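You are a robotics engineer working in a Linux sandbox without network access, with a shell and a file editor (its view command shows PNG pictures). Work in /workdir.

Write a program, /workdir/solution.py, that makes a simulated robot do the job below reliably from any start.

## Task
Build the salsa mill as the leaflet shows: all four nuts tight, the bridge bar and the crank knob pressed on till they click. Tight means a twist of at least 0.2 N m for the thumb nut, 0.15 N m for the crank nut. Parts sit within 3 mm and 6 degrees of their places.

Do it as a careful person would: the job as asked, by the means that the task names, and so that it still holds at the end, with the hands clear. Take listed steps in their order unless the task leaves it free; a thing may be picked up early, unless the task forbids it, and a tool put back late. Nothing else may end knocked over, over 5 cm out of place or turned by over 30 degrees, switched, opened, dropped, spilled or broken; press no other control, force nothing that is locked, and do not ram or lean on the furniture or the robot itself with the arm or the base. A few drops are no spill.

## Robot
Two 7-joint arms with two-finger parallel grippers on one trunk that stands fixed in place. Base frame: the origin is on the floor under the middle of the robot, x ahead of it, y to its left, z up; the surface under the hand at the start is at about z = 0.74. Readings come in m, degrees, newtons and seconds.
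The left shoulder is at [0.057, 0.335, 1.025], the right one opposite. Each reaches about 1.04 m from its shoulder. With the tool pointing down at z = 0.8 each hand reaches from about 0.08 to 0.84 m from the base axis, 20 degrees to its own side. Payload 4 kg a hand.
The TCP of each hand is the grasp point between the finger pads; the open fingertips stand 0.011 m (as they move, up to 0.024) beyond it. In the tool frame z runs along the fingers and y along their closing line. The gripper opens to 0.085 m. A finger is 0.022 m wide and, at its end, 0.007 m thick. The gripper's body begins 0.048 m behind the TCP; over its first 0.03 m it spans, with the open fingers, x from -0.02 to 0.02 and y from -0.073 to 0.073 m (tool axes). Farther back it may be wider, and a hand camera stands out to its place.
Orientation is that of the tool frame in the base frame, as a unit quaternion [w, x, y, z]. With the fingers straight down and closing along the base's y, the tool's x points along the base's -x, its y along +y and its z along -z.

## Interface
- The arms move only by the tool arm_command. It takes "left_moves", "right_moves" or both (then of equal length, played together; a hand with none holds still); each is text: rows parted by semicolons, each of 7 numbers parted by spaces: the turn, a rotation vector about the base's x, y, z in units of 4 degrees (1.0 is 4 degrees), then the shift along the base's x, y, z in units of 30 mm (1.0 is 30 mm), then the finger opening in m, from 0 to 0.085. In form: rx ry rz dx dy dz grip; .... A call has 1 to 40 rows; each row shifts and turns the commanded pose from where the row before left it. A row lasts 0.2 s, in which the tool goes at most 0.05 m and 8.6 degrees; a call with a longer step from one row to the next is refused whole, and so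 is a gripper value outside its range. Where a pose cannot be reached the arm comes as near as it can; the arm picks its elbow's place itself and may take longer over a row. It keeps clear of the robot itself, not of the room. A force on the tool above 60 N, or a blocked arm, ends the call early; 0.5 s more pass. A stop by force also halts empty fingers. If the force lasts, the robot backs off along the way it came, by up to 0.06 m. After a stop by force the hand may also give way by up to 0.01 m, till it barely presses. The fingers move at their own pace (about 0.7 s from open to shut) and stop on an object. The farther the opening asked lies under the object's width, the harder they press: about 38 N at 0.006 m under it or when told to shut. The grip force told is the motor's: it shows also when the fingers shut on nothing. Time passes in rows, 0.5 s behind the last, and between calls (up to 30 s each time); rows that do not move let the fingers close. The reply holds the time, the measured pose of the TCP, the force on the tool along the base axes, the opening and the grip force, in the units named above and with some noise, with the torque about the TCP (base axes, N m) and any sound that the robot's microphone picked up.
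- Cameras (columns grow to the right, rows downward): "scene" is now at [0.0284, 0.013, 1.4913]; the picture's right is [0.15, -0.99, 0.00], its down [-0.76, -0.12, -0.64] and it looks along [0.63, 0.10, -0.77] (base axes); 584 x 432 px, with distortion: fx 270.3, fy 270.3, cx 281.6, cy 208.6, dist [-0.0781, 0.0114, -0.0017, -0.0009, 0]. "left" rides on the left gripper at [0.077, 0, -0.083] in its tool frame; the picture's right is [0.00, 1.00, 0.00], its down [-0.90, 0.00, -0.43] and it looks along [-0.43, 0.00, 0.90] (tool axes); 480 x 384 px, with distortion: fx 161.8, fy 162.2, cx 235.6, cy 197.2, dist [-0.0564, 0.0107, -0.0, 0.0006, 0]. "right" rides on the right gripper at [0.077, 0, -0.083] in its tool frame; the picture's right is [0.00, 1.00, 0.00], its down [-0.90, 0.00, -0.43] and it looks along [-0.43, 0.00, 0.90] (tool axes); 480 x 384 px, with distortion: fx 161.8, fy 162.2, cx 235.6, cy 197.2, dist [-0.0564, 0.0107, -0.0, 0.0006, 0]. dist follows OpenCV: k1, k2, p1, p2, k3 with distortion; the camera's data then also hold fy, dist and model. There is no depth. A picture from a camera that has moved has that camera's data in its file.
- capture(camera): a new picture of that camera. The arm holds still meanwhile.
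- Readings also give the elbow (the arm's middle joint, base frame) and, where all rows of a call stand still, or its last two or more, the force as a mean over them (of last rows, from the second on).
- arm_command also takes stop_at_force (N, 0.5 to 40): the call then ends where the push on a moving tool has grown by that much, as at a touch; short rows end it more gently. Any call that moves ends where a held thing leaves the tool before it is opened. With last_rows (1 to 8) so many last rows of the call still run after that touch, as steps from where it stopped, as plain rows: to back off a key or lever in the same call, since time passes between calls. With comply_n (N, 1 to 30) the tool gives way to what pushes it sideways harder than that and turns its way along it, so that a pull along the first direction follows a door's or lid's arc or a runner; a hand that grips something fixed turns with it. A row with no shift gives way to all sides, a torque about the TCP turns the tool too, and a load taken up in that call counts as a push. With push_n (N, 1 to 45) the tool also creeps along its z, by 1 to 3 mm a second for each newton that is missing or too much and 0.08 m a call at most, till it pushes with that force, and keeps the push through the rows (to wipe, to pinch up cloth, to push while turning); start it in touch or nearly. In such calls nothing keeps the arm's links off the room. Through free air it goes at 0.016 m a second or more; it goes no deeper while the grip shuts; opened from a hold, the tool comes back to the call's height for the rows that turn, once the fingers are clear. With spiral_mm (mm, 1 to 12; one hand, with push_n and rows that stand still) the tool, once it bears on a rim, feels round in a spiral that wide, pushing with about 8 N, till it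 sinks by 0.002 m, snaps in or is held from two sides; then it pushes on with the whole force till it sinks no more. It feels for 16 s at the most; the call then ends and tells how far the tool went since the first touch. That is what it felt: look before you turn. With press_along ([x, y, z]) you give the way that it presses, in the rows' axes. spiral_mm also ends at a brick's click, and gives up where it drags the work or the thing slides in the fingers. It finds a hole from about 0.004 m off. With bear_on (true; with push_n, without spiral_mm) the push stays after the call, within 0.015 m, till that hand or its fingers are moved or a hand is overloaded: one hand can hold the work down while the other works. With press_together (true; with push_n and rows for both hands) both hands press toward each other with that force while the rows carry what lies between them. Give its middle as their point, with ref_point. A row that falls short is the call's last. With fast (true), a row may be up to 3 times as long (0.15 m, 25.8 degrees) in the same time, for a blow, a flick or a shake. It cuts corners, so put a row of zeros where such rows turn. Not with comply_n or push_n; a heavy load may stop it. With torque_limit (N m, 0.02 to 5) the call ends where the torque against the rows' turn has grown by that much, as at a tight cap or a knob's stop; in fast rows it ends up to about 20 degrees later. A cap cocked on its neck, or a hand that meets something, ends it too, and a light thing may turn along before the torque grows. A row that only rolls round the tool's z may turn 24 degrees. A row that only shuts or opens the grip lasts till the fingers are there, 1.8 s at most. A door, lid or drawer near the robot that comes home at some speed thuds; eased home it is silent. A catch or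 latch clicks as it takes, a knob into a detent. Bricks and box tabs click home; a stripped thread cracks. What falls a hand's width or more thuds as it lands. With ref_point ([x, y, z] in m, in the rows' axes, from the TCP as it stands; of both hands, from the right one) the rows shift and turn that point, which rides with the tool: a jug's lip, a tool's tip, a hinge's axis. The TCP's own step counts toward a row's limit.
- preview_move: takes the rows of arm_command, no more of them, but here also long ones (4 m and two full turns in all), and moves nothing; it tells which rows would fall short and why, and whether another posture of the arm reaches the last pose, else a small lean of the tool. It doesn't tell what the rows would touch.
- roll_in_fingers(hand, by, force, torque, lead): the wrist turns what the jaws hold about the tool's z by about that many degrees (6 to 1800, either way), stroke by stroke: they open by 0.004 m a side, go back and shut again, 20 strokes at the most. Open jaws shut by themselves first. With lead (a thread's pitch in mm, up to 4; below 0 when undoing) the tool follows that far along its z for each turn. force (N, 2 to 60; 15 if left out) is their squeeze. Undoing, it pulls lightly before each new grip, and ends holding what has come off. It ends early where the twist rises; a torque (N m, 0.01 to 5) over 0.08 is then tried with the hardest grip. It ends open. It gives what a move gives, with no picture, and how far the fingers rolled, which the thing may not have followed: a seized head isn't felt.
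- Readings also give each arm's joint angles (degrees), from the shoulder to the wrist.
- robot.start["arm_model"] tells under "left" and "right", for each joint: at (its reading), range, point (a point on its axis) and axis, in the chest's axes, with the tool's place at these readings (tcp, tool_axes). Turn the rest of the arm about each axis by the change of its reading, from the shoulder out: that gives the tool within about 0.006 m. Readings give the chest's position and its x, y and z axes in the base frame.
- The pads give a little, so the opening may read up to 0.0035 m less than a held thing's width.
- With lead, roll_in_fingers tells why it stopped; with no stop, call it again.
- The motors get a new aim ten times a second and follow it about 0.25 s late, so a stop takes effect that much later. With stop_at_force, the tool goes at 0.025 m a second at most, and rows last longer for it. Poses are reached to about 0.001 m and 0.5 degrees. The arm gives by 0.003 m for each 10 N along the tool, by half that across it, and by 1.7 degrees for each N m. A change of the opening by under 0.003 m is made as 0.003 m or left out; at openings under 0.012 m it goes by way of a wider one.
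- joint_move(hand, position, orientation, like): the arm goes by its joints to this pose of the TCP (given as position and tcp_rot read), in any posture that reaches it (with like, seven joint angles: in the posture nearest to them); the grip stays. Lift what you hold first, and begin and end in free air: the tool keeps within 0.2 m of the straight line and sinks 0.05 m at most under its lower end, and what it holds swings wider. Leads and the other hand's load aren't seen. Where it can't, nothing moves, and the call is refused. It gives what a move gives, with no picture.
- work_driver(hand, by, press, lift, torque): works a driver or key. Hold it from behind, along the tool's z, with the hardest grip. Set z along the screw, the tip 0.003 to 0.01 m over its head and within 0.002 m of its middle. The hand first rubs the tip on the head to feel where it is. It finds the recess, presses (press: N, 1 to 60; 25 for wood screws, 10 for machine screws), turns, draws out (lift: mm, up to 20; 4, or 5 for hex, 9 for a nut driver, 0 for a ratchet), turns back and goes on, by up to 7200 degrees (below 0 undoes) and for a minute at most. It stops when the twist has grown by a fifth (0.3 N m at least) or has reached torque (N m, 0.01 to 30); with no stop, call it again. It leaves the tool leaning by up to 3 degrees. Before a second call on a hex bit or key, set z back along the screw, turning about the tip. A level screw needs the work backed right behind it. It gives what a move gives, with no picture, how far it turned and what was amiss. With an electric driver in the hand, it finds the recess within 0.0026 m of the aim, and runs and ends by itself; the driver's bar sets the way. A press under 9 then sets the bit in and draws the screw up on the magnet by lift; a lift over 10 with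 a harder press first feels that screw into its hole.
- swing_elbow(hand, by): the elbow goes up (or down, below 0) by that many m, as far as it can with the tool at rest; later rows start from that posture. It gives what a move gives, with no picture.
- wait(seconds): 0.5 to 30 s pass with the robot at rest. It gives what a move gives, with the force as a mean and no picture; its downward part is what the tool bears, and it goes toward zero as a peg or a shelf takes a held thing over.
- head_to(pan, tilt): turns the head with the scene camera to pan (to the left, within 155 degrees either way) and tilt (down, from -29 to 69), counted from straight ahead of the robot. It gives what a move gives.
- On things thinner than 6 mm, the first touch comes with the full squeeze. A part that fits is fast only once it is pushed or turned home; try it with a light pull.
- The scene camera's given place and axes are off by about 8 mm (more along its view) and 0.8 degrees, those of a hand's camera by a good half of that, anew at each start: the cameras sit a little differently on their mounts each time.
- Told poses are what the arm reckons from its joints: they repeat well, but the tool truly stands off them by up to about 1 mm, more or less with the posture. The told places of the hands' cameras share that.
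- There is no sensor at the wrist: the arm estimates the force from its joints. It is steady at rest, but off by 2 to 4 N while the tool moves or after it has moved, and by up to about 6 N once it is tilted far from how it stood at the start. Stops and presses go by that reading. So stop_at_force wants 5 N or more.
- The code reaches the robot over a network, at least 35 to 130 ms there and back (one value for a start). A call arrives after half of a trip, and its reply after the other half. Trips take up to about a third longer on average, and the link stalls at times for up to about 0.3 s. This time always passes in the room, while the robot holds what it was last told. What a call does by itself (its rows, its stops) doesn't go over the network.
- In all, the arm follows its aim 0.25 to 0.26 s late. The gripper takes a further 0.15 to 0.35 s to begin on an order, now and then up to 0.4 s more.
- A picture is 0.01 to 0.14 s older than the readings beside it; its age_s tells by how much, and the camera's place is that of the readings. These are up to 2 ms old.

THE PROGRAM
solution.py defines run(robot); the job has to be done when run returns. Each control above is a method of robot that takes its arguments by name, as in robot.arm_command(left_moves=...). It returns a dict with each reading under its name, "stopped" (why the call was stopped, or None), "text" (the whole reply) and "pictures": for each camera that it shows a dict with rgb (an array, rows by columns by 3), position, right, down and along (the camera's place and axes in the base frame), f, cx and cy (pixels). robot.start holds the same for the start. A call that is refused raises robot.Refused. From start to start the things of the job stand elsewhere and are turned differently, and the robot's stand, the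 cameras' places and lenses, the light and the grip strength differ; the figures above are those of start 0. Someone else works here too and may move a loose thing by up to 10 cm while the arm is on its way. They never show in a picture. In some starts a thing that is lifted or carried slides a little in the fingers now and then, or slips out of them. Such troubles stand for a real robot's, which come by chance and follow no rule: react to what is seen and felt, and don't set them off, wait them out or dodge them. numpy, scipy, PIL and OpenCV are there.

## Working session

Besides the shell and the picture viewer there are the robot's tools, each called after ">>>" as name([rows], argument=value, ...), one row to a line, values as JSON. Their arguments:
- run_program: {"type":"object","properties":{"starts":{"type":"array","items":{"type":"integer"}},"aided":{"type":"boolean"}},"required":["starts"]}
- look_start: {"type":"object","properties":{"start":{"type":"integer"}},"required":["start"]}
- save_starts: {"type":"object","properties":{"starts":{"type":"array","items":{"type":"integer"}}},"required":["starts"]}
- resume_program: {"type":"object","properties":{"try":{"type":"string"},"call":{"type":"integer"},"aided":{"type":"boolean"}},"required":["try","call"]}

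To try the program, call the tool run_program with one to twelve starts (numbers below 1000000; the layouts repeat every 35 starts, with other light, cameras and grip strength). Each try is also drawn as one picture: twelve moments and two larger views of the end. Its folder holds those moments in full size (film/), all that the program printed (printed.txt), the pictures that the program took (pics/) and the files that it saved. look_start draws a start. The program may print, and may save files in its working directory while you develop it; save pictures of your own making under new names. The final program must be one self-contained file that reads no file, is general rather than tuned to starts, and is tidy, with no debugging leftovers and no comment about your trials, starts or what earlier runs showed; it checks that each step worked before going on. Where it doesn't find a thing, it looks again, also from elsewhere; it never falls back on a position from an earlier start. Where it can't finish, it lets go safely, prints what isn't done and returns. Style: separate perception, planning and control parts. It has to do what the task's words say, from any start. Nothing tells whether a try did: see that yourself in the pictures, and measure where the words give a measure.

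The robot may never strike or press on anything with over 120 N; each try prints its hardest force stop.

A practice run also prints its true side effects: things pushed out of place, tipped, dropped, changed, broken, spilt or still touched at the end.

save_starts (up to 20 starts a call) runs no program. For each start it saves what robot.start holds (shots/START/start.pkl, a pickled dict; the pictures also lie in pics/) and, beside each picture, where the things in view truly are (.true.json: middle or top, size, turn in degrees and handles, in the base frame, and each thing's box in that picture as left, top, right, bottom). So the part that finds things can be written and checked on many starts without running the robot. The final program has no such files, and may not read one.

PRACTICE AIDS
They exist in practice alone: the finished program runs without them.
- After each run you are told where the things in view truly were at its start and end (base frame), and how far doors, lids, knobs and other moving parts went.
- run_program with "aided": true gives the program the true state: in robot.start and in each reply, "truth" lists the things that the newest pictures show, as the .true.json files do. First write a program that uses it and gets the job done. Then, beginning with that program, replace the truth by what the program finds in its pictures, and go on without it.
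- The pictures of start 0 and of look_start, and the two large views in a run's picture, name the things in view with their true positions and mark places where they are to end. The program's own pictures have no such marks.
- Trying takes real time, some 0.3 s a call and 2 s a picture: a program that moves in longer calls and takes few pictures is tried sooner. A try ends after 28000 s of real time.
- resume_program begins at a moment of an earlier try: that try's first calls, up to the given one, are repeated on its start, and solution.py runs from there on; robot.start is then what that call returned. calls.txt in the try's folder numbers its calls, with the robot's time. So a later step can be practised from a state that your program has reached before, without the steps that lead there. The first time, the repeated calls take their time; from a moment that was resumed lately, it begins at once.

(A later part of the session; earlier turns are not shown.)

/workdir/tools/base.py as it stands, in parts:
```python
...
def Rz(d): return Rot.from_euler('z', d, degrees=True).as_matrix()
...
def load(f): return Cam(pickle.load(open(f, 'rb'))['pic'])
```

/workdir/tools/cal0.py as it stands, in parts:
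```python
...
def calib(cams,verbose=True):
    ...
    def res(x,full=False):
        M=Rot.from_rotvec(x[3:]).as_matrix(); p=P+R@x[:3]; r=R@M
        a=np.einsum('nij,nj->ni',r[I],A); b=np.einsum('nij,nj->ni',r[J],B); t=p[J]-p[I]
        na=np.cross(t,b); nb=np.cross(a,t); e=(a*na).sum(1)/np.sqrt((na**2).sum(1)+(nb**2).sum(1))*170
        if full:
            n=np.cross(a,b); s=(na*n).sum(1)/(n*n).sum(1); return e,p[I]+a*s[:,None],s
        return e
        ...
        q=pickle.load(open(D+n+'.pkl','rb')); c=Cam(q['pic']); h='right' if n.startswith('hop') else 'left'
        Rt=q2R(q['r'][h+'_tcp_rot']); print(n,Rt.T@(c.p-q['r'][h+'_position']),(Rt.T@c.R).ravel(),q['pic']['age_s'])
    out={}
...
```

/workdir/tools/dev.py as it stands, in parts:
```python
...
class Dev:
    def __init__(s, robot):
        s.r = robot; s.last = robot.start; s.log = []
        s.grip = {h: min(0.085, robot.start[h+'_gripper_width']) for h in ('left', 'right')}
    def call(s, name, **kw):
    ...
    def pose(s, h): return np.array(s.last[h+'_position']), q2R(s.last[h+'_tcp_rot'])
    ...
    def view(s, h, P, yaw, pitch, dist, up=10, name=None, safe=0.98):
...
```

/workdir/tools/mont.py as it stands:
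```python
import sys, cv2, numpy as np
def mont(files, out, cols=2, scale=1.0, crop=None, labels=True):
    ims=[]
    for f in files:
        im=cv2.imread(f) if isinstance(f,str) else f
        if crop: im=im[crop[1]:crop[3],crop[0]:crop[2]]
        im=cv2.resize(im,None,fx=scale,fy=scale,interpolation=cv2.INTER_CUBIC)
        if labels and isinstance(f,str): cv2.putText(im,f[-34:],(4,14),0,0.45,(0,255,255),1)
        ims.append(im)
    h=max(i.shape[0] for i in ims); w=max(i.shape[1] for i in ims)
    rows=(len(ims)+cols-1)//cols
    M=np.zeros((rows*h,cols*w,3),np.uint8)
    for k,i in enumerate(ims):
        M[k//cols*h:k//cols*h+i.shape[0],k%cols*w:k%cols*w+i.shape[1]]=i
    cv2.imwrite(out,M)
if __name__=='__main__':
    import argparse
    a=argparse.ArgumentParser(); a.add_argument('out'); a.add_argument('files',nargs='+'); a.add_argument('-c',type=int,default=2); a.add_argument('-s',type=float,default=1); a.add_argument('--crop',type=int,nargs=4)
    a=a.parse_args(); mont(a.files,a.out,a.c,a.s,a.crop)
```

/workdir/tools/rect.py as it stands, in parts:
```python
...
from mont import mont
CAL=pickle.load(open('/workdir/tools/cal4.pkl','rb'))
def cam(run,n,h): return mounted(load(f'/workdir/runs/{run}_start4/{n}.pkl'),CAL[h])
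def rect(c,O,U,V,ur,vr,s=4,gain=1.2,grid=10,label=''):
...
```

View /workdir/view/m.png

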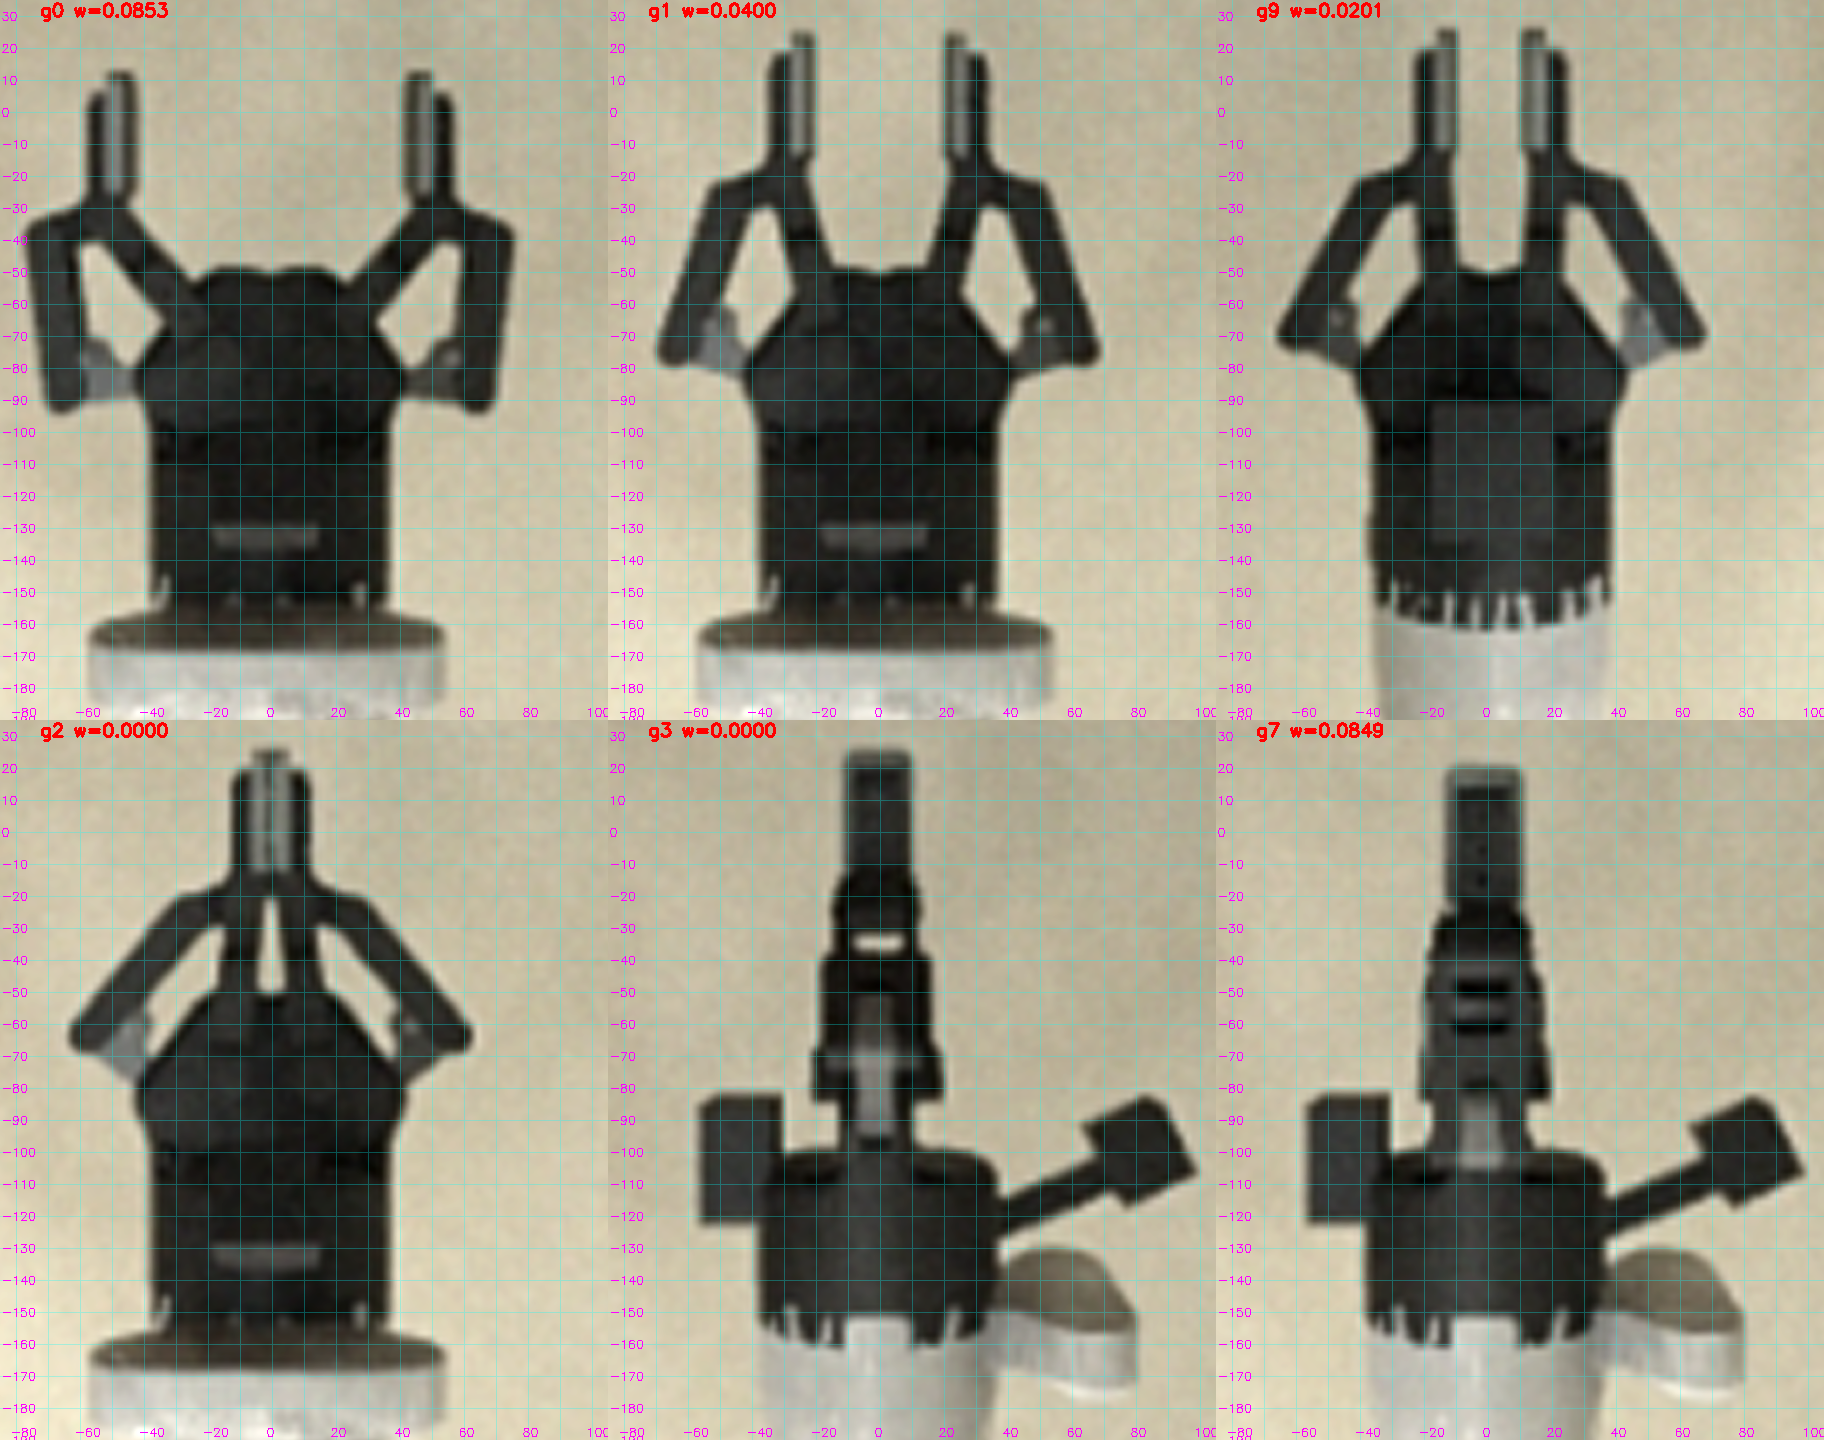

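```bash
cd /workdir; mkdir -p src; cat > src/a_geometry.py <<'EOF'
"""Builds the salsa mill shown on the leaflet with two arms and their hand cameras.

The file has five parts: geometry, the shapes of the things, perception, planning and
control, followed by the steps of the job. Lengths are in metres and angles in degrees,
except in the tables of shapes, which are in millimetres.
"""
import itertools

import cv2
import numpy as np
from scipy import ndimage
from scipy.optimize import least_squares
from scipy.spatial.transform import Rotation

# ======================================================================================
# Geometry
# ======================================================================================

MM = 0.001
X_AXIS, Y_AXIS, UP = np.eye(3)
TOOL_DOWN = np.diag([-1.0, 1.0, -1.0])


def norm(v, axis=None):
    return np.linalg.norm(v, axis=axis)


def unit(v):
    v = np.asarray(v, float)
    return v / np.maximum(np.linalg.norm(v, axis=-1, keepdims=True), 1e-12)


def wrap(angle, period=360.0):
    return (angle + period / 2) % period - period / 2


def heading(angle):
    return np.array([np.cos(np.radians(angle)), np.sin(np.radians(angle)), 0.0])


def azimuth(v):
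    return np.degrees(np.arctan2(v[1], v[0]))


def angle_between(a, b):
    return np.degrees(np.arctan2(norm(np.cross(a, b)), np.dot(a, b)))


def spin(rotvec):
    """Rotation matrix of a rotation vector in radians."""
    return cv2.Rodrigues(np.asarray(rotvec, float))[0]


def rotvec_of(R):
    return Rotation.from_matrix(R).as_rotvec()


def turn(axis, angle):
    return spin(unit(axis) * np.radians(angle))


def shortest_turn(a, b):
    """The least rotation that takes direction a to direction b."""
    axis = np.cross(a, b)
    if norm(axis) < 1e-9:
        axis = np.cross(a, X_AXIS if abs(a[0]) < 0.9 else Y_AXIS)
    return turn(axis, angle_between(a, b))


class Pose:
    """A rigid placement: position p and rotation matrix R."""

    def __init__(self, p=(0, 0, 0), R=None):
        self.p = np.array(p, float)
        self.R = np.eye(3) if R is None else np.array(R, float)

    def __matmul__(self, other):
        return Pose(self.p + self.R @ other.p, self.R @ other.R)

    def inverse(self):
        return Pose(-self.R.T @ self.p, self.R.T)

    def apply(self, points):
        return np.asarray(points, float) @ self.R.T + self.p

    def local(self, points):
        return (np.asarray(points, float) - self.p) @ self.R

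    def shifted(self, by):
        return Pose(self.p + by, self.R)

    def raised(self, by):
        return self.shifted(UP * by)

    def turned(self, R, about=None):
        about = self.p if about is None else about
        return Pose(about + R @ (self.p - about), R @ self.R)

    @property
    def axis(self):
        return self.R[:, 2]

    @property
    def tilt(self):
        return angle_between(self.axis, UP)

    @property
    def yaw(self):
        return azimuth((shortest_turn(self.axis, UP) @ self.R)[:, 0])


def upright(p, yaw=0.0):
    return Pose(p, turn(UP, yaw))


def turn_between(a, b):
    """The angle by which two poses differ."""
    return np.degrees(norm(rotvec_of(a.R @ b.R.T)))
EOF
cat > src/b_shapes.py <<'EOF'


# ======================================================================================
# Shapes
# ======================================================================================

class Lathe:
    """A body of revolution about a line parallel to z; its (radius, z) outline runs anticlockwise."""

    def __init__(self, outline, at=(0, 0)):
        self.outline = np.array(outline, float) * MM
        self.at = np.array([at[0], at[1], 0.0]) * MM
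        start, end = self.outline, np.roll(self.outline, -1, axis=0)
        self.normals = unit((end - start)[:, ::-1] * [1, -1])
        real = (start[:, 0] > 0) | (end[:, 0] > 0)
        self.start, self.end, self.face_normals = start[real], end[real], self.normals[real]

    def ring(self, radius, z, step):
        count = max(10, int(2 * np.pi * radius / step))
        angles = (np.arange(count) + 0.5) * 2 * np.pi / count
        outward = np.c_[np.cos(angles), np.sin(angles), np.zeros(count)]
        return self.at + outward * radius + UP * z, outward

    def creases(self, step):
        """Points, tangents and the normals of the two faces along each sharp edge."""
        for (radius, z), before, after in zip(self.outline, np.roll(self.normals, 1, axis=0), self.normals):
            if radius > 0 and before @ after < 0.995:
                points, outward = self.ring(radius, z, step)
                yield (points, np.cross(UP, outward), outward * before[0] + UP * before[1],
                       outward * after[0] + UP * after[1])

    def silhouettes(self, eye, step):
        """Points, tangents and normals of the lines where the curved faces turn away from the eye."""
        eye = eye - self.at
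        for a, b, (n_r, n_z) in zip(self.start, self.end, self.face_normals):
            length = norm(b - a)
            if n_r < 0.3 or length < 2 * MM:
                continue
            cosine = (a[0] - (eye[2] - a[1]) * n_z / n_r) / max(norm(eye[:2]), 1e-9)
            if abs(cosine) > 0.98:
                continue
            count = max(1, int(length / step))
            radius, z = (a + (b - a) * ((np.arange(count) + 0.5) / count)[:, None]).T
            for side in (-1, 1):
                outward = heading(azimuth(eye) + side * np.degrees(np.arccos(cosine)))
                tangent = (outward * (b - a)[0] + UP * (b - a)[1]) / length
                yield (self.at + radius[:, None] * outward + z[:, None] * UP, np.tile(tangent, (count, 1)),
                       np.tile(outward * n_r + UP * n_z, (count, 1)))

    def first_hit(self, eye, rays):
        """For each ray, the multiple of it at which it first meets the body (inf if it never does)."""
        eye = eye - self.at
        (r0, z0), (r1, z1) = self.start.T, self.end.T
        flat = np.abs(z1 - z0) < 1e-7
        dd, de, dz = (rays[:, :2] ** 2).sum(1)[:, None], (rays[:, :2] @ eye[:2])[:, None], rays[:, 2:]
        ee = eye[:2] @ eye[:2]
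        best = np.full(len(rays), np.inf)
        with np.errstate(all="ignore"):
            if flat.any():
                t = (z0[flat] - eye[2]) / dz
                r2 = dd * t * t + 2 * de * t + ee
                hit = (t > 0) & (r2 >= np.minimum(r0, r1)[flat] ** 2) & (r2 <= np.maximum(r0, r1)[flat] ** 2)
                best = np.where(hit, t, np.inf).min(1)
            r0, z0, r1, z1 = r0[~flat], z0[~flat], r1[~flat], z1[~flat]
            slope = (r1 - r0) / (z1 - z0)
            at_eye = r0 + slope * (eye[2] - z0)
            a, b, c = dd - (slope * dz) ** 2, de - at_eye * slope * dz, ee - at_eye ** 2
            root = np.sqrt(b * b - a * c)
            for t in ((-b - root) / a, (-b + root) / a):
                z = eye[2] + t * dz
                hit = (t > 0) & (z >= np.minimum(z0, z1)) & (z <= np.maximum(z0, z1))
                best = np.minimum(best, np.where(hit, t, np.inf).min(1))
        return best

    def surface(self, step):
        rings = []
        for a, b in zip(self.start, self.end):
            for share in np.linspace(0, 1, int(norm(b - a) / step) + 1, endpoint=False):
                rings.append(self.ring(*(a + (b - a) * share), step)[0])
        return np.vstack(rings)


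class Box:
    """A cuboid, given by its middle, its full size and its rotation."""

    def __init__(self, middle, size, R=None):
        self.pose = Pose(np.array(middle, float) * MM, R)
        self.half = np.array(size, float) * MM / 2

    def creases(self, step):
        R = self.pose.R
        for i, j, k in ((0, 1, 2), (1, 2, 0), (2, 0, 1)):
            count = int(2 * self.half[i] / step)
            along = ((np.arange(count) + 0.5) / max(count, 1) * 2 - 1)[:, None] * self.half[i] * R[:, i]
            for sign_j, sign_k in itertools.product((-1, 1), repeat=2):
                n_j, n_k = sign_j * R[:, j], sign_k * R[:, k]
                points = self.pose.p + along + n_j * self.half[j] + n_k * self.half[k]
                yield points, np.tile(R[:, i], (count, 1)), np.tile(n_j, (count, 1)), np.tile(n_k, (count, 1))

    def silhouettes(self, eye, step):
        return ()

    def first_hit(self, eye, rays):
        eye, rays = self.pose.local(eye), rays @ self.pose.R
        with np.errstate(all="ignore"):
            one, other = (-self.half - eye) / rays, (self.half - eye) / rays
        enter, leave = np.minimum(one, other).max(1), np.maximum(one, other).min(1)
        return np.where((enter <= leave) & (enter > 0), enter, np.inf)

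    def surface(self, step):
        ticks = [np.linspace(-h, h, int(2 * h / step) + 2) for h in self.half]
        grid = np.stack(np.meshgrid(*ticks), axis=-1).reshape(-1, 3)
        return self.pose.apply(grid[(np.abs(grid) > self.half - 1e-9).any(1)])

    def distance(self, points):
        beyond = np.abs(self.pose.local(points)) - self.half
        return norm(np.maximum(beyond, 0), axis=1) + np.minimum(beyond.max(1), 0)

    def corners(self):
        return self.pose.apply(np.array(list(itertools.product((-1, 1), repeat=3))) * self.half)


def tube(inner, outer, z0, z1, at=(0, 0)):
    return Lathe([(inner, z0), (outer, z0), (outer, z1), (inner, z1)], at)


def pin(radius, z0, z1, at=(0, 0), chamfer=0.0):
    top = [(radius, z1 - chamfer), (radius - chamfer, z1)] if chamfer else [(radius, z1)]
    return Lathe([(0, z0), (radius, z0), *top, (0, z1)], at)


class Shape:
    """A rigid thing: solid bodies, and openings whose top edges show on its upper faces."""

    def __init__(self, bodies, openings=(), step=2.0):
        self.bodies, self.step = list(bodies), step * MM
        edges = [edge for body in self.bodies for edge in body.creases(self.step)]
        for opening in openings:
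            edges += [(p, t, np.tile(UP, (len(p), 1)), np.tile(UP, (len(p), 1)))
                      for p, t, n1, n2 in opening.creases(self.step * 0.6)
                      if len(p) and max(n1[0, 2], n2[0, 2]) > 0.9]
        self.points, self.tangents, self.normals_1, self.normals_2 = map(np.vstack, zip(*edges))
        self.cloud = np.vstack([body.surface(4 * MM) for body in self.bodies])
        self.middle = (self.cloud.min(0) + self.cloud.max(0)) / 2
        self.radius = norm(self.cloud - self.middle, axis=1).max()

    def first_hit(self, eye, rays):
        hits = np.full(len(rays), np.inf)
        near = norm(np.cross(unit(rays), self.middle - eye), axis=1) < self.radius + MM
        if near.any():
            hits[near] = np.min([body.first_hit(eye, rays[near]) for body in self.bodies], axis=0)
        return hits

    def edges(self, eye):
        """The edges that an eye sees: points, tangents, outward normals and which of them are outlines."""
        to_eye = unit(eye - self.points)
        facing_1, facing_2 = (self.normals_1 * to_eye).sum(1), (self.normals_2 * to_eye).sum(1)
        outline = (facing_1 > 0.02) != (facing_2 > 0.02)
        sharp = ((self.normals_1 * self.normals_2).sum(1) < 0.9) | (self.normals_1[:, 2] + self.normals_2[:, 2] > 1.999)
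        keep = outline | (sharp & (facing_1 > 0.02))
        parts = [(self.points[keep], self.tangents[keep], unit(self.normals_1 + self.normals_2)[keep], outline[keep])]
        parts += [(*line, np.ones(len(line[0]), bool))
                  for body in self.bodies for line in body.silhouettes(eye, self.step)]
        points, tangents, normals, outline = map(np.concatenate, zip(*parts))
        seen = self.first_hit(eye, points + normals * 0.3 * MM - eye) > 1
        return points[seen], tangents[seen], normals[seen], outline[seen]
EOF
cat > tools/pm.py <<'EOF'
import sys; sys.path.insert(0,'/workdir/tools')
from rect import *
def show(items,cols,s=5,gain=1.15):
    ims=[rect(cam(*c),O,U,V,ur,vr,s=s,gain=gain,label=c[1]) for c,O,U,V,ur,vr in items]; mont(ims,'/workdir/view/m.png',cols)
def frame(yaw): return Rz(yaw)[:,0],Rz(yaw)[:,1]
if __name__=='__main__':
    show([(('006','ring2','left'),[0.646,0.487,0.772],*frame(-110),(-95,95),(-95,105)),
          (('005','hop0','right'),[0.567,-0.116,0.816],*frame(-91),(-100,100),(-100,100)),
          (('005','bar0','right'),[0.33,-0.102,0.772],*frame(-91),(-95,95),(-25,25)),
          (('005','arm0','right'),[0.327,-0.256,0.772],*frame(-91),(-95,95),(-25,25))],2,s=4.8)
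    im=cv2.imread('/workdir/view/m.png'); cv2.imwrite('/workdir/view/m.png',im[:1210])
EOF
python3 tools/pm.py
```

```text
(no output)
```

View /workdir/view/m.png

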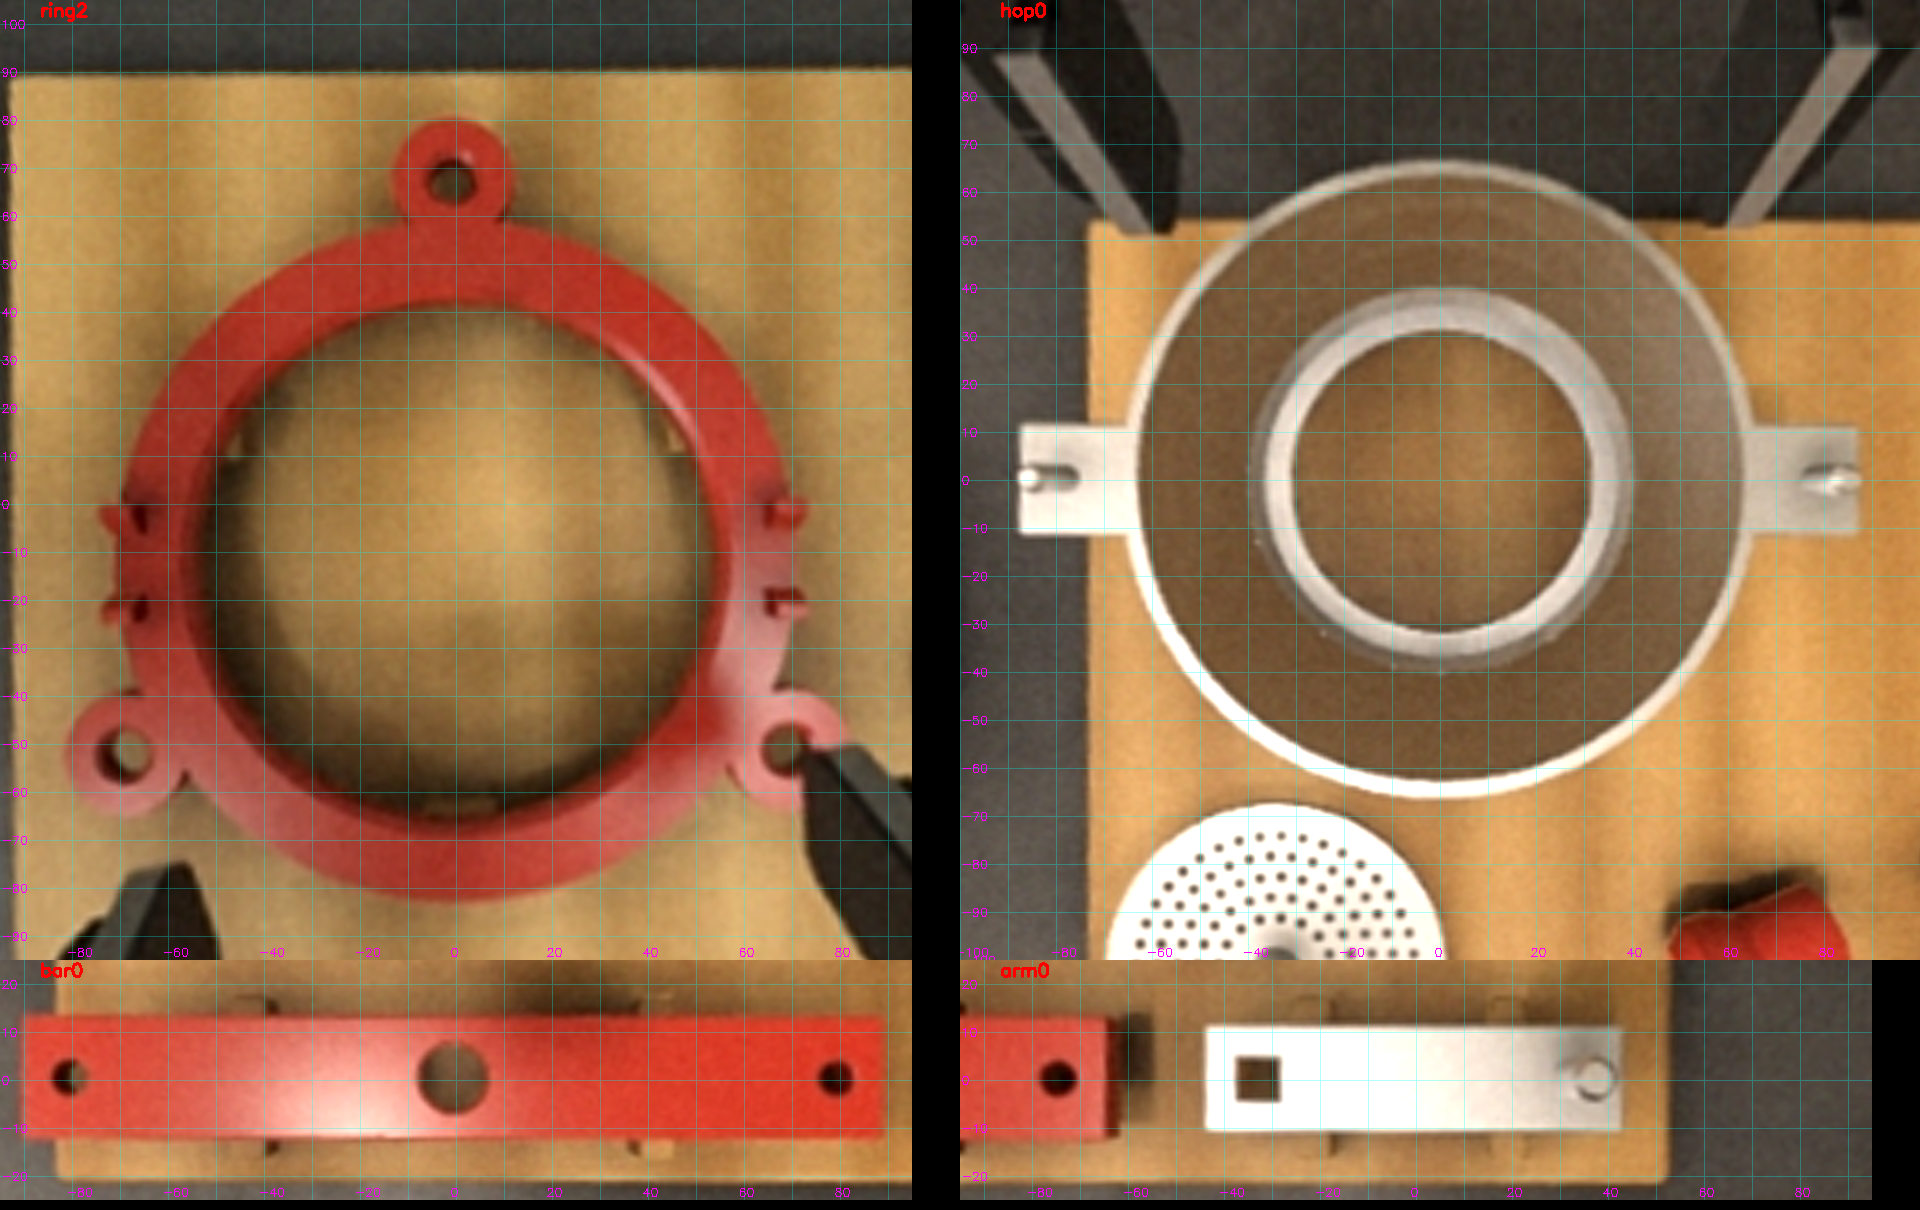

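```bash
cd /workdir; cat > src/c_models.py <<'EOF'


ROD_CIRCLE = 80
RODS = [tuple(ROD_CIRCLE * heading(a)[:2]) for a in (90, 210, 330)]

SHAPES = {
    "base": Shape([Lathe([(0, 0), (100, 0), (100, 18), (98, 20), (0, 20)]), tube(38, 41, 20, 24),
                   *[pin(4, 20, 148, at, 1.2) for at in RODS]], step=3),
    "bowl": Shape([Lathe([(0, 0), (36, 0), (36, 4), (46, 30), (50, 58), (47, 58), (43, 30), (30, 4), (0, 4)])],
                  step=3),
    "leg": Shape([tube(5, 11, 0, 100)]),
    "ring": Shape([Lathe([(54.5, 0), (71, 0), (71, 8), (57, 8)]), *[tube(5.2, 13, 0, 8, at) for at in RODS],
                   *[Box((x, y, 12), (6, 5, 8)) for x in (-67, 67) for y in (-10, 10)]], step=2.5),
    "thumb nut": Shape([tube(4.2, 12.6, 0, 16)], step=1.2),
    "hopper": Shape([Lathe([(43, 0), (53, 0), (54, 14), (67, 62), (64, 62), (51, 14), (50, 4), (43, 4)]),
                     *[Box((x, 0, 60), (25, 24, 4)) for x in (-77.5, 77.5)],
                     *[pin(3, 62, 74, (x, 0), 1) for x in (-80, 80)],
                     *[Box((x, 0, 20), (14, 12, 6)) for x in (-64, 64)]], step=3),
    "sieve": Shape([pin(49.5, 0, 2), pin(7, 2, 26, chamfer=1.5)], step=2.5),
    "rotor": Shape([tube(7.7, 13, 0, 30), pin(6, 28, 68), Box((0, 0, 72), (8, 8, 8)), pin(3, 76, 86, chamfer=0.7),
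                    Box((28, 0, 11), (34, 26, 3), turn(X_AXIS, 45)),
                    Box((-28, 0, 11), (34, 26, 3), turn(X_AXIS, -45))]),
    "spring": Shape([tube(7.5, 10, 0, 22)], step=1.2),
    "bar": Shape([Box((0, 0, 4), (180, 26, 8))], [pin(7.5, 0, 8), *[pin(3.7, 0, 8, (x, 0)) for x in (-80, 80)]]),
    "crank": Shape([Box((32, 0, 4), (86, 22, 8)), pin(4, 8, 32, (66, 0), 1)], [Box((0, 0, 4), (9.2, 9.2, 8))],
                   step=1.5),
    "knob": Shape([Lathe([(4.5, 0), (10, 0), (11, 24), (14, 30), (14, 38), (9, 44), (0, 44), (0, 26), (4.5, 26)])],
                  step=1.5),
    "crank nut": Shape([tube(3.5, 13.5, 0, 16)], step=1.2),
}


def tip_depth(opening):
    """How far the fingertips stand beyond the TCP; the fingers swing on links."""
    link = 57 * MM
    return 24.3 * MM - link + np.sqrt(link ** 2 - (opening / 2 - 6 * MM) ** 2)


def hand_boxes(opening):
    """The gripper with its camera and wrist as boxes in the tool frame; the two pads come first."""
    half, tip = opening / 2 / MM, tip_depth(opening) / MM
    pads, links = [], []
    for side in (-1, 1):
        pads.append(Box((0, side * (half + 3.6), tip - 19), (22, 7.2, 38)))
        links.append(Box((0, side * (half + 10), tip - 23), (22, 6.5, 36)))
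        links.append(Box((0, side * (half + 16), tip - 47.5), (28, 30, 13)))
        for (y0, z0), (y1, z1), width in (((half + 27, tip - 50), (57 + half / 5, -62 - half * 0.6), 36),
                                          ((half + 7, tip - 44), (13, -68), 39)):
            slant = turn(X_AXIS, np.degrees(np.arctan2(z1 - z0, side * (y1 - y0))))
            links.append(Box((0, side * (y0 + y1) / 2, (z0 + z1) / 2),
                             (width, np.hypot(y1 - y0, z1 - z0) + 10, 13), slant))
    body = [Box((0, 0, -60), (40, 58, 24)), Box((0, 0, -85), (40, 112, 30)), Box((0, 0, -130), (76, 76, 64)),
            Box((-44, 0, -102), (29, 36, 41)), Box((53, 0, -153), (40, 98, 30)), Box((0, 0, -250), (84, 84, 180)),
            Box((70, 0, -104), (56, 30, 44))]
    return pads + links + body
EOF
cat > src/d_view.py <<'EOF'


# ======================================================================================
# Perception: pictures
# ======================================================================================

class View:
    """One picture with the place of its camera and whatever of the hand stands in its way."""

    def __init__(self, picture, mount=None, tool=None, opening=None):
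        self.rgb = np.ascontiguousarray(picture["rgb"])
        axes = np.array([picture["right"], picture["down"], picture["along"]], float).T
        self.told = Pose(picture["position"], Rotation.from_matrix(axes).as_matrix())
        self.pose = self.told @ (mount or Pose())
        self.matrix = np.array([[picture["f"], 0, picture["cx"]],
                                [0, picture.get("fy", picture["f"]), picture["cy"]], [0, 0, 1.0]])
        self.distortion = np.array(picture.get("dist", np.zeros(5)), float)
        self.tool, self.opening = tool, opening
        self.hand = [] if tool is None else hand_boxes(opening)[:-1]
        red, green, blue = np.moveaxis(cv2.GaussianBlur(self.rgb.astype(np.float32), (0, 0), 0.5), 2, 0)
        self.channels = np.dstack([(red + 2 * green + blue) / 4, (red - green) * 0.9, ((red + green) / 2 - blue) * 0.8])

    def project(self, points):
        """Pixels of points; those behind the camera or far off its axis come out far outside."""
        local = self.pose.local(points).reshape(-1, 3)
        x, y = (local[:, :2] / np.maximum(local[:, 2:], 1e-3)).T
        r2 = x * x + y * y
        k1, k2, p1, p2, k3 = self.distortion
        gain = 1 + r2 * (k1 + r2 * (k2 + r2 * k3))
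        u = (x * gain + 2 * p1 * x * y + p2 * (r2 + 2 * x * x)) * self.matrix[0, 0] + self.matrix[0, 2]
        v = (y * gain + p1 * (r2 + 2 * y * y) + 2 * p2 * x * y) * self.matrix[1, 1] + self.matrix[1, 2]
        return np.where(((local[:, 2] > 0.01) & (r2 < 5))[:, None], np.c_[u, v], -1000.0)

    def bearings(self, pixels):
        """Unit rays through pixels, in the camera's axes."""
        flat = cv2.undistortPointsIter(np.array(pixels, float).reshape(-1, 1, 2), self.matrix, self.distortion,
                                       None, None, (cv2.TERM_CRITERIA_COUNT, 25, 0)).reshape(-1, 2)
        return unit(np.c_[flat, np.ones(len(flat))])

    def at_height(self, pixels, z):
        rays = self.bearings(pixels) @ self.pose.R.T
        return self.pose.p + rays * ((z - self.pose.p[2]) / np.minimum(rays[:, 2], -1e-3))[:, None]

    def shows(self, points, others=()):
        """Which points lie in the picture, hidden neither by the hand nor by other (shape, pose) pairs."""
        pixels = self.project(points)
        seen = ((pixels > 4) & (pixels < np.array(self.rgb.shape[1::-1]) - 5)).all(1)
        blockers = [(box, self.tool) for box in self.hand] + list(others)
        for body, pose in blockers:
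            if seen.any():
                eye = pose.local(self.pose.p)
                seen[seen] = body.first_hit(eye, pose.local(points[seen]) - eye) > 0.99
        return seen


def sample(image, pixels):
    """Interpolates an image at an array of pixel positions (rows, columns, 2)."""
    return cv2.remap(image, pixels.astype(np.float32), None, cv2.INTER_CUBIC, borderMode=cv2.BORDER_REPLICATE)


class Edges:
    """The visible edges of a posed shape in some views, with the contrast steps found across each.

    For every edge point, `offsets` and `strengths` list the steps along its normal in the picture,
    and `motion` tells how many pixels it moves along that normal for a small shift and turn of the shape.
    """

    PEAKS = 5
    HALF_CONTRAST = 7.0

    def __init__(self, shape, pose, views, reach, others=()):
        self.centre = pose.apply(shape.middle)
        found = [self.measure(shape, pose, view, reach, others, index) for index, view in enumerate(views)]
        found = [part for part in found if part is not None]
        self.count = sum(len(part[0]) for part in found)
        if self.count:
            (self.motion, self.offsets, self.strengths, self.outline, self.pixels, self.across, self.points,
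             self.view_index) = map(np.concatenate, zip(*found))

    def measure(self, shape, pose, view, reach, others, index):
        points, tangents, normals, outline = shape.edges(pose.local(view.pose.p))
        points, tangents, normals = pose.apply(points), tangents @ pose.R.T, normals @ pose.R.T
        pixels = view.project(points)
        slopes = np.stack([(view.project(points + step) - pixels) / 1e-4 for step in np.eye(3) * 1e-4], axis=2)
        along = np.einsum("nij,nj->ni", slopes, tangents)
        keep = view.shows(points, others) & (norm(along, axis=1) > 0.2 * norm(slopes, axis=(1, 2)))
        if not keep.any():
            return None
        points, normals, outline, pixels, slopes, along = (a[keep] for a in (points, normals, outline, pixels, slopes,
                                                                             unit(along)))
        across = along[:, ::-1] * [1, -1]
        per_shift = np.einsum("ni,nij->nj", across, slopes)
        outward = np.where((per_shift * normals).sum(1) < 0, -1.0, 1.0)[:, None]
        across, per_shift = across * outward, per_shift * outward
        steps = np.arange(-reach - 1.25, reach + 1.3, 0.5)
        line = pixels[:, None] + steps[None, :, None] * across[:, None]
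        profile = sum(sample(view.channels, line + side * along[:, None]) for side in (-1, 0, 1)) / 3
        slope = norm(profile[:, 3:] - profile[:, :-3], axis=2) / 1.5
        left, middle, right = slope[:, :-2], slope[:, 1:-1], slope[:, 2:]
        height = np.where((middle >= left) & (middle > right), middle, 0)
        place = steps[1:-4] + 0.75 + 0.25 * (left - right) / np.minimum(left - 2 * middle + right, -1e-6)
        best = np.argsort(-height, axis=1)[:, :self.PEAKS]
        height, place = np.take_along_axis(height, best, 1), np.take_along_axis(place, best, 1)
        strength = height ** 2 / (height ** 2 + self.HALF_CONTRAST ** 2)
        motion = np.c_[per_shift, np.cross(points - self.centre, per_shift)]
        return (motion, np.where(height > 0, place, 99), strength, outline, pixels, across, points,
                np.full(len(points), index))

    def support(self, blur, changes=None):
        """Per edge point (and per candidate change of pose), how well a contrast step backs it: 0 to 1."""
        moved = np.zeros((1, self.count)) if changes is None else changes @ self.motion.T
        miss = (self.offsets[None] - moved[..., None]).astype(np.float32) / blur
        return (self.strengths * np.exp(-0.5 * np.minimum(miss * miss, 50))).max(2)

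    def solve(self, prior, offset, blurs, change):
        """The small change of pose that best explains the steps, under a Gaussian prior on it."""
        for blur in blurs:
            miss = self.offsets - (self.motion @ change)[:, None]
            weights = self.strengths * np.exp(-0.5 * np.minimum((miss / blur) ** 2, 50))
            weights /= weights.sum(1, keepdims=True) + 0.25
            scale = 0.25 / blur ** 2
            information = (self.motion * weights.sum(1)[:, None]).T @ self.motion * scale + prior
            pull = self.motion.T @ (weights * self.offsets).sum(1) * scale - prior @ offset
            change = np.linalg.solve(information, pull)
        return change


def moved_by(pose, centre, change):
    return pose.turned(spin(change[3:]), centre).shifted(change[:3])


def looseness(xy, z, tilt, yaw, R=np.eye(3)):
    """The information matrix of a prior with these spreads, in the axes R; xy and tilt may be pairs."""
    spread = np.r_[np.broadcast_to(xy, 2), z, np.radians(np.broadcast_to(tilt, 2)), np.radians(yaw)]
    axes = np.kron(np.eye(2), R)
    return axes @ np.diag(1 / spread ** 2) @ axes.T


def refine(shape, pose, views, prior, others=(), blurs=(2.0, 1.0, 0.6), anchor=None):
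    """Draws a pose onto the edges in the views; returns it with the share of its edges that are backed."""
    anchor = anchor or pose
    for blur in blurs:
        edges = Edges(shape, pose, views, 2.5 * blur + 1, others)
        if edges.count < 12:
            return pose, 0.0
        offset = np.r_[edges.centre - anchor.apply(shape.middle), rotvec_of(pose.R @ anchor.R.T)]
        change = edges.solve(prior, offset, [blur] * 3 + [blur * 0.8] * 3, np.zeros(6))
        pose = moved_by(pose, edges.centre, change)
    return pose, np.average(edges.support(0.7, change[None])[0], weights=1 + edges.outline)
EOF
cat > tools/lab.py <<'EOF'
import sys, glob, pickle, os
sys.path.insert(0,'/workdir/tools')
_src=''.join(open(f).read() for f in sorted(glob.glob('/workdir/src/*.py')))
exec(compile(_src,'/workdir/build_src.py','exec')); open('/workdir/build_src.py','w').write(_src)
from mont import mont
np.set_printoptions(precision=4, suppress=True, linewidth=170)
def q2R(q): return Rotation.from_quat([q[1], q[2], q[3], q[0]]).as_matrix()
CAL4=pickle.load(open('/workdir/tools/cal4.pkl','rb'))
def V4(run,n,h):
    q=pickle.load(open(glob.glob(f'/workdir/runs/{run}*/{n}.pkl')[0],'rb')); r=q['r']
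    v=View(q['pic'],Pose(CAL4[h][:3],spin(CAL4[h][3:])),Pose(r[h+'_position'],q2R(r[h+'_tcp_rot'])),r.get(h+'_gripper_width',0.085)); v.name=n; return v
def overlay(view,items,size=460,pad=1.12,gain=1.15,draw=True,centre=None,half=None,label=None):
    if centre is None:
        uv=np.vstack([view.project(p.apply(s.cloud)) for s,p in items[:1]]); uv=uv[uv[:,0]>-500]
        if not len(uv): uv=np.array([[0,0],[480,384]])
        centre=(uv.min(0)+uv.max(0))/2; half=min(max((uv.max(0)-uv.min(0)).max()/2*pad+3,12),260)
    k=size/2/half
    M=np.array([[k,0,size/2-k*centre[0]],[0,k,size/2-k*centre[1]]])
    im=cv2.convertScaleAbs(cv2.warpAffine(view.rgb[:,:,::-1],M,(size,size),flags=cv2.INTER_CUBIC),alpha=gain)
    for s,p in (items if draw else []):
        P,_,_,o=s.edges(p.local(view.pose.p)); P=p.apply(P); ok=view.shows(P,[(a,b) for a,b in items if b is not p])
        for q,oo in zip(view.project(P[ok])@M[:,:2].T+M[:,2],o[ok]):
            cv2.circle(im,(int(q[0]*8),int(q[1]*8)),8,(0,255,0) if oo else (255,200,0),-1,cv2.LINE_AA,3)
    cv2.putText(im,label or getattr(view,'name',''),(4,16),0,0.55,(255,0,255),2)
    return im
def fit_circle(views,shape,pose,r,z,at=(0,0),fixz=False):
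    out=[]
    for blur in (1.5,1.0,0.6,0.5):
        A=[];O=[];S=[]
        class C:
            middle=np.zeros(3)
            def edges(s,eye):
                P,o=Lathe([(0,0),(1,0),(0,1)],at).ring(r*MM,z*MM,1*MM)
                ok=shape.first_hit(eye,P-eye)>1-0.003/np.linalg.norm(eye-P,axis=1)
                return P[ok],np.cross(UP,o)[ok],o[ok],np.ones(ok.sum(),bool)
        e=Edges(C(),pose,views,2.5*blur+1)
        o=pose.local(e.points)-[at[0]*MM,at[1]*MM,0]; o[:,2]=0; o=unit(o)@pose.R.T
        J=np.c_[(e.motion[:,:3]*o).sum(1),e.motion[:,:3]@pose.axis]*MM; x=np.zeros(2)
        for it in range(8):
            w=e.strengths*np.exp(-0.5*((e.offsets-(J@x)[:,None])/blur)**2); w/=w.sum(1,keepdims=True)+0.25
            x=np.linalg.solve((J*w.sum(1)[:,None]).T@J+np.diag([1e-3,1e6 if fixz else 1e-1]),J.T@(w*e.offsets).sum(1))
        r+=x[0]; z+=x[1]
    return f'({r:.1f},{z:.1f}|{w.sum(1).mean():.2f})'
EOF
cat > tools/geo1.py <<'EOF'
from lab import *
L,Rr='left','right'
def vs(h,*names): return [V4(n[:3],n[3:],h) for n in names]
def at(c,yaw,z,off=(0,0)): return upright([c[0],c[1],z],yaw)@Pose([off[0],off[1],0])
S={'base':(at([.525,.135],-90,.74),vs(L,'006base0','006base1','006base2','006base3','006base4','005base3')),
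 'bowl':(at([.38,.414],0,.752),vs(L,'005bowl0','006bowl0','006bowl1','005bowl3','006nut0')),
 'ring':(at([.646,.487],-110,.764,(0,-.011)),vs(L,'006ring0','006ring2','006ring4','005ring3')),
 'hopper':(at([.567,-.116],-91,.752),vs(Rr,'006hop0','006hop1','006hop3','006hop4','006hop5','005hop3','005disc3','005bar3')),
 'leg':(at([.539,.339],0,.752),vs(L,'006leg0','006leg1','006leg2','006leg4','005base3')),
 'thumb nut':(at([.47,.489],0,.752),vs(L,'005nut0','005nut3','006nut0','006nut1')),
 'sieve':(at([.424,-.065],0,.752),vs(Rr,'006disc0','006disc1','006disc2','005disc3','005bar3')),
 'spring':(at([.41,-.265],0,.752),vs(Rr,'005spr0','005spr3','006spr1','006spr2','005arm1')),
 'crank nut':(at([.372,-.217],0,.752),vs(Rr,'005spr0','005spr3','006spr1','006spr2','005arm1')),
 'bar':(at([.33,-.102],-91,.764),vs(Rr,'006bar0','006bar1','006bar2','005bar3')),
 'crank':(at([.327,-.256],-91,.764,(-.032,0)),vs(Rr,'006arm0','006arm1','006arm3','005arm1','005bar3')),
 'knob':(Pose([.455,-.230,.763],shortest_turn(UP,unit([-.3,.95,0.08]))),vs(Rr,'005spr0','005spr3','006spr1','006spr2','006spr3')),
 'rotor':(Pose([.509,-.38,.751],turn(UP,38)@turn(X_AXIS,101)@turn(UP,0))@Pose([0,0,-.043]),vs(Rr,'006rot0','006rot1','006rot2','006rot3','006rot4','006rot5'))}
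def fitted(n):
    p,v=S[n]; s=SHAPES[n]
    pr=looseness(.01,.003,20,20) if n in('knob','rotor') else looseness(.005,.0001,.05,3)
    q,sc=refine(s,p,v,pr,blurs=(4,3,2,2,1,.6) if n in('knob','rotor') else (1.5,1,.6))
    print(n,'score %.2f'%sc,'d mm',((q.p-p.p)*1e3).round(1),'p',q.p,'yaw %.1f tilt %.1f'%(q.yaw,q.tilt)); return q,v,s
if __name__=='__main__':
    ims=[]
    for a in sys.argv[1:]:
        n,idx=a.split(':'); q,v,s=fitted(n)
        for b in s.bodies[:2]:
            if isinstance(b,Lathe): print('   ',' '.join(f'{r*1e3:g},{z*1e3:g}->'+fit_circle(v,s,q,r*1e3,z*1e3,b.at[:2]*1e3) for r,z in b.outline if r>0 and not(z==0 and r<b.outline[1,0])))
        ims+=[overlay(v[int(i)],[(s,q)],size=480) for i in idx]
    mont(ims,'/workdir/view/m.png',4)
EOF
cd tools; python3 geo1.py base:25 bowl:34 hopper:34567 ring:3 sieve:34
```

```text
Traceback (most recent call last):
  File "/workdir/tools/geo1.py", line 5, in <module>
    S={'base':(at([.525,.135],-90,.74),vs(L,'006base0','006base1','006base2','006base3','006base4','005base3')),
                                       ~~^^^^^^^^^^^^^^^^^^^^^^^^^^^^^^^^^^^^^^^^^^^^^^^^^^^^^^^^^^^^^^^^^^^^^
  File "/workdir/tools/geo1.py", line 3, in vs
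    def vs(h,*names): return [V4(n[:3],n[3:],h) for n in names]
                              ~~^^^^^^^^^^^^^^^
  File "/workdir/tools/lab.py", line 11, in V4
    v=View(q['pic'],Pose(CAL4[h][:3],spin(CAL4[h][3:])),Pose(r[h+'_position'],q2R(r[h+'_tcp_rot'])),r.get(h+'_gripper_width',0.085)); v.name=n; return v
                                                             ~^^^^^^^^^^^^^^^
KeyError: 'left_position'
```

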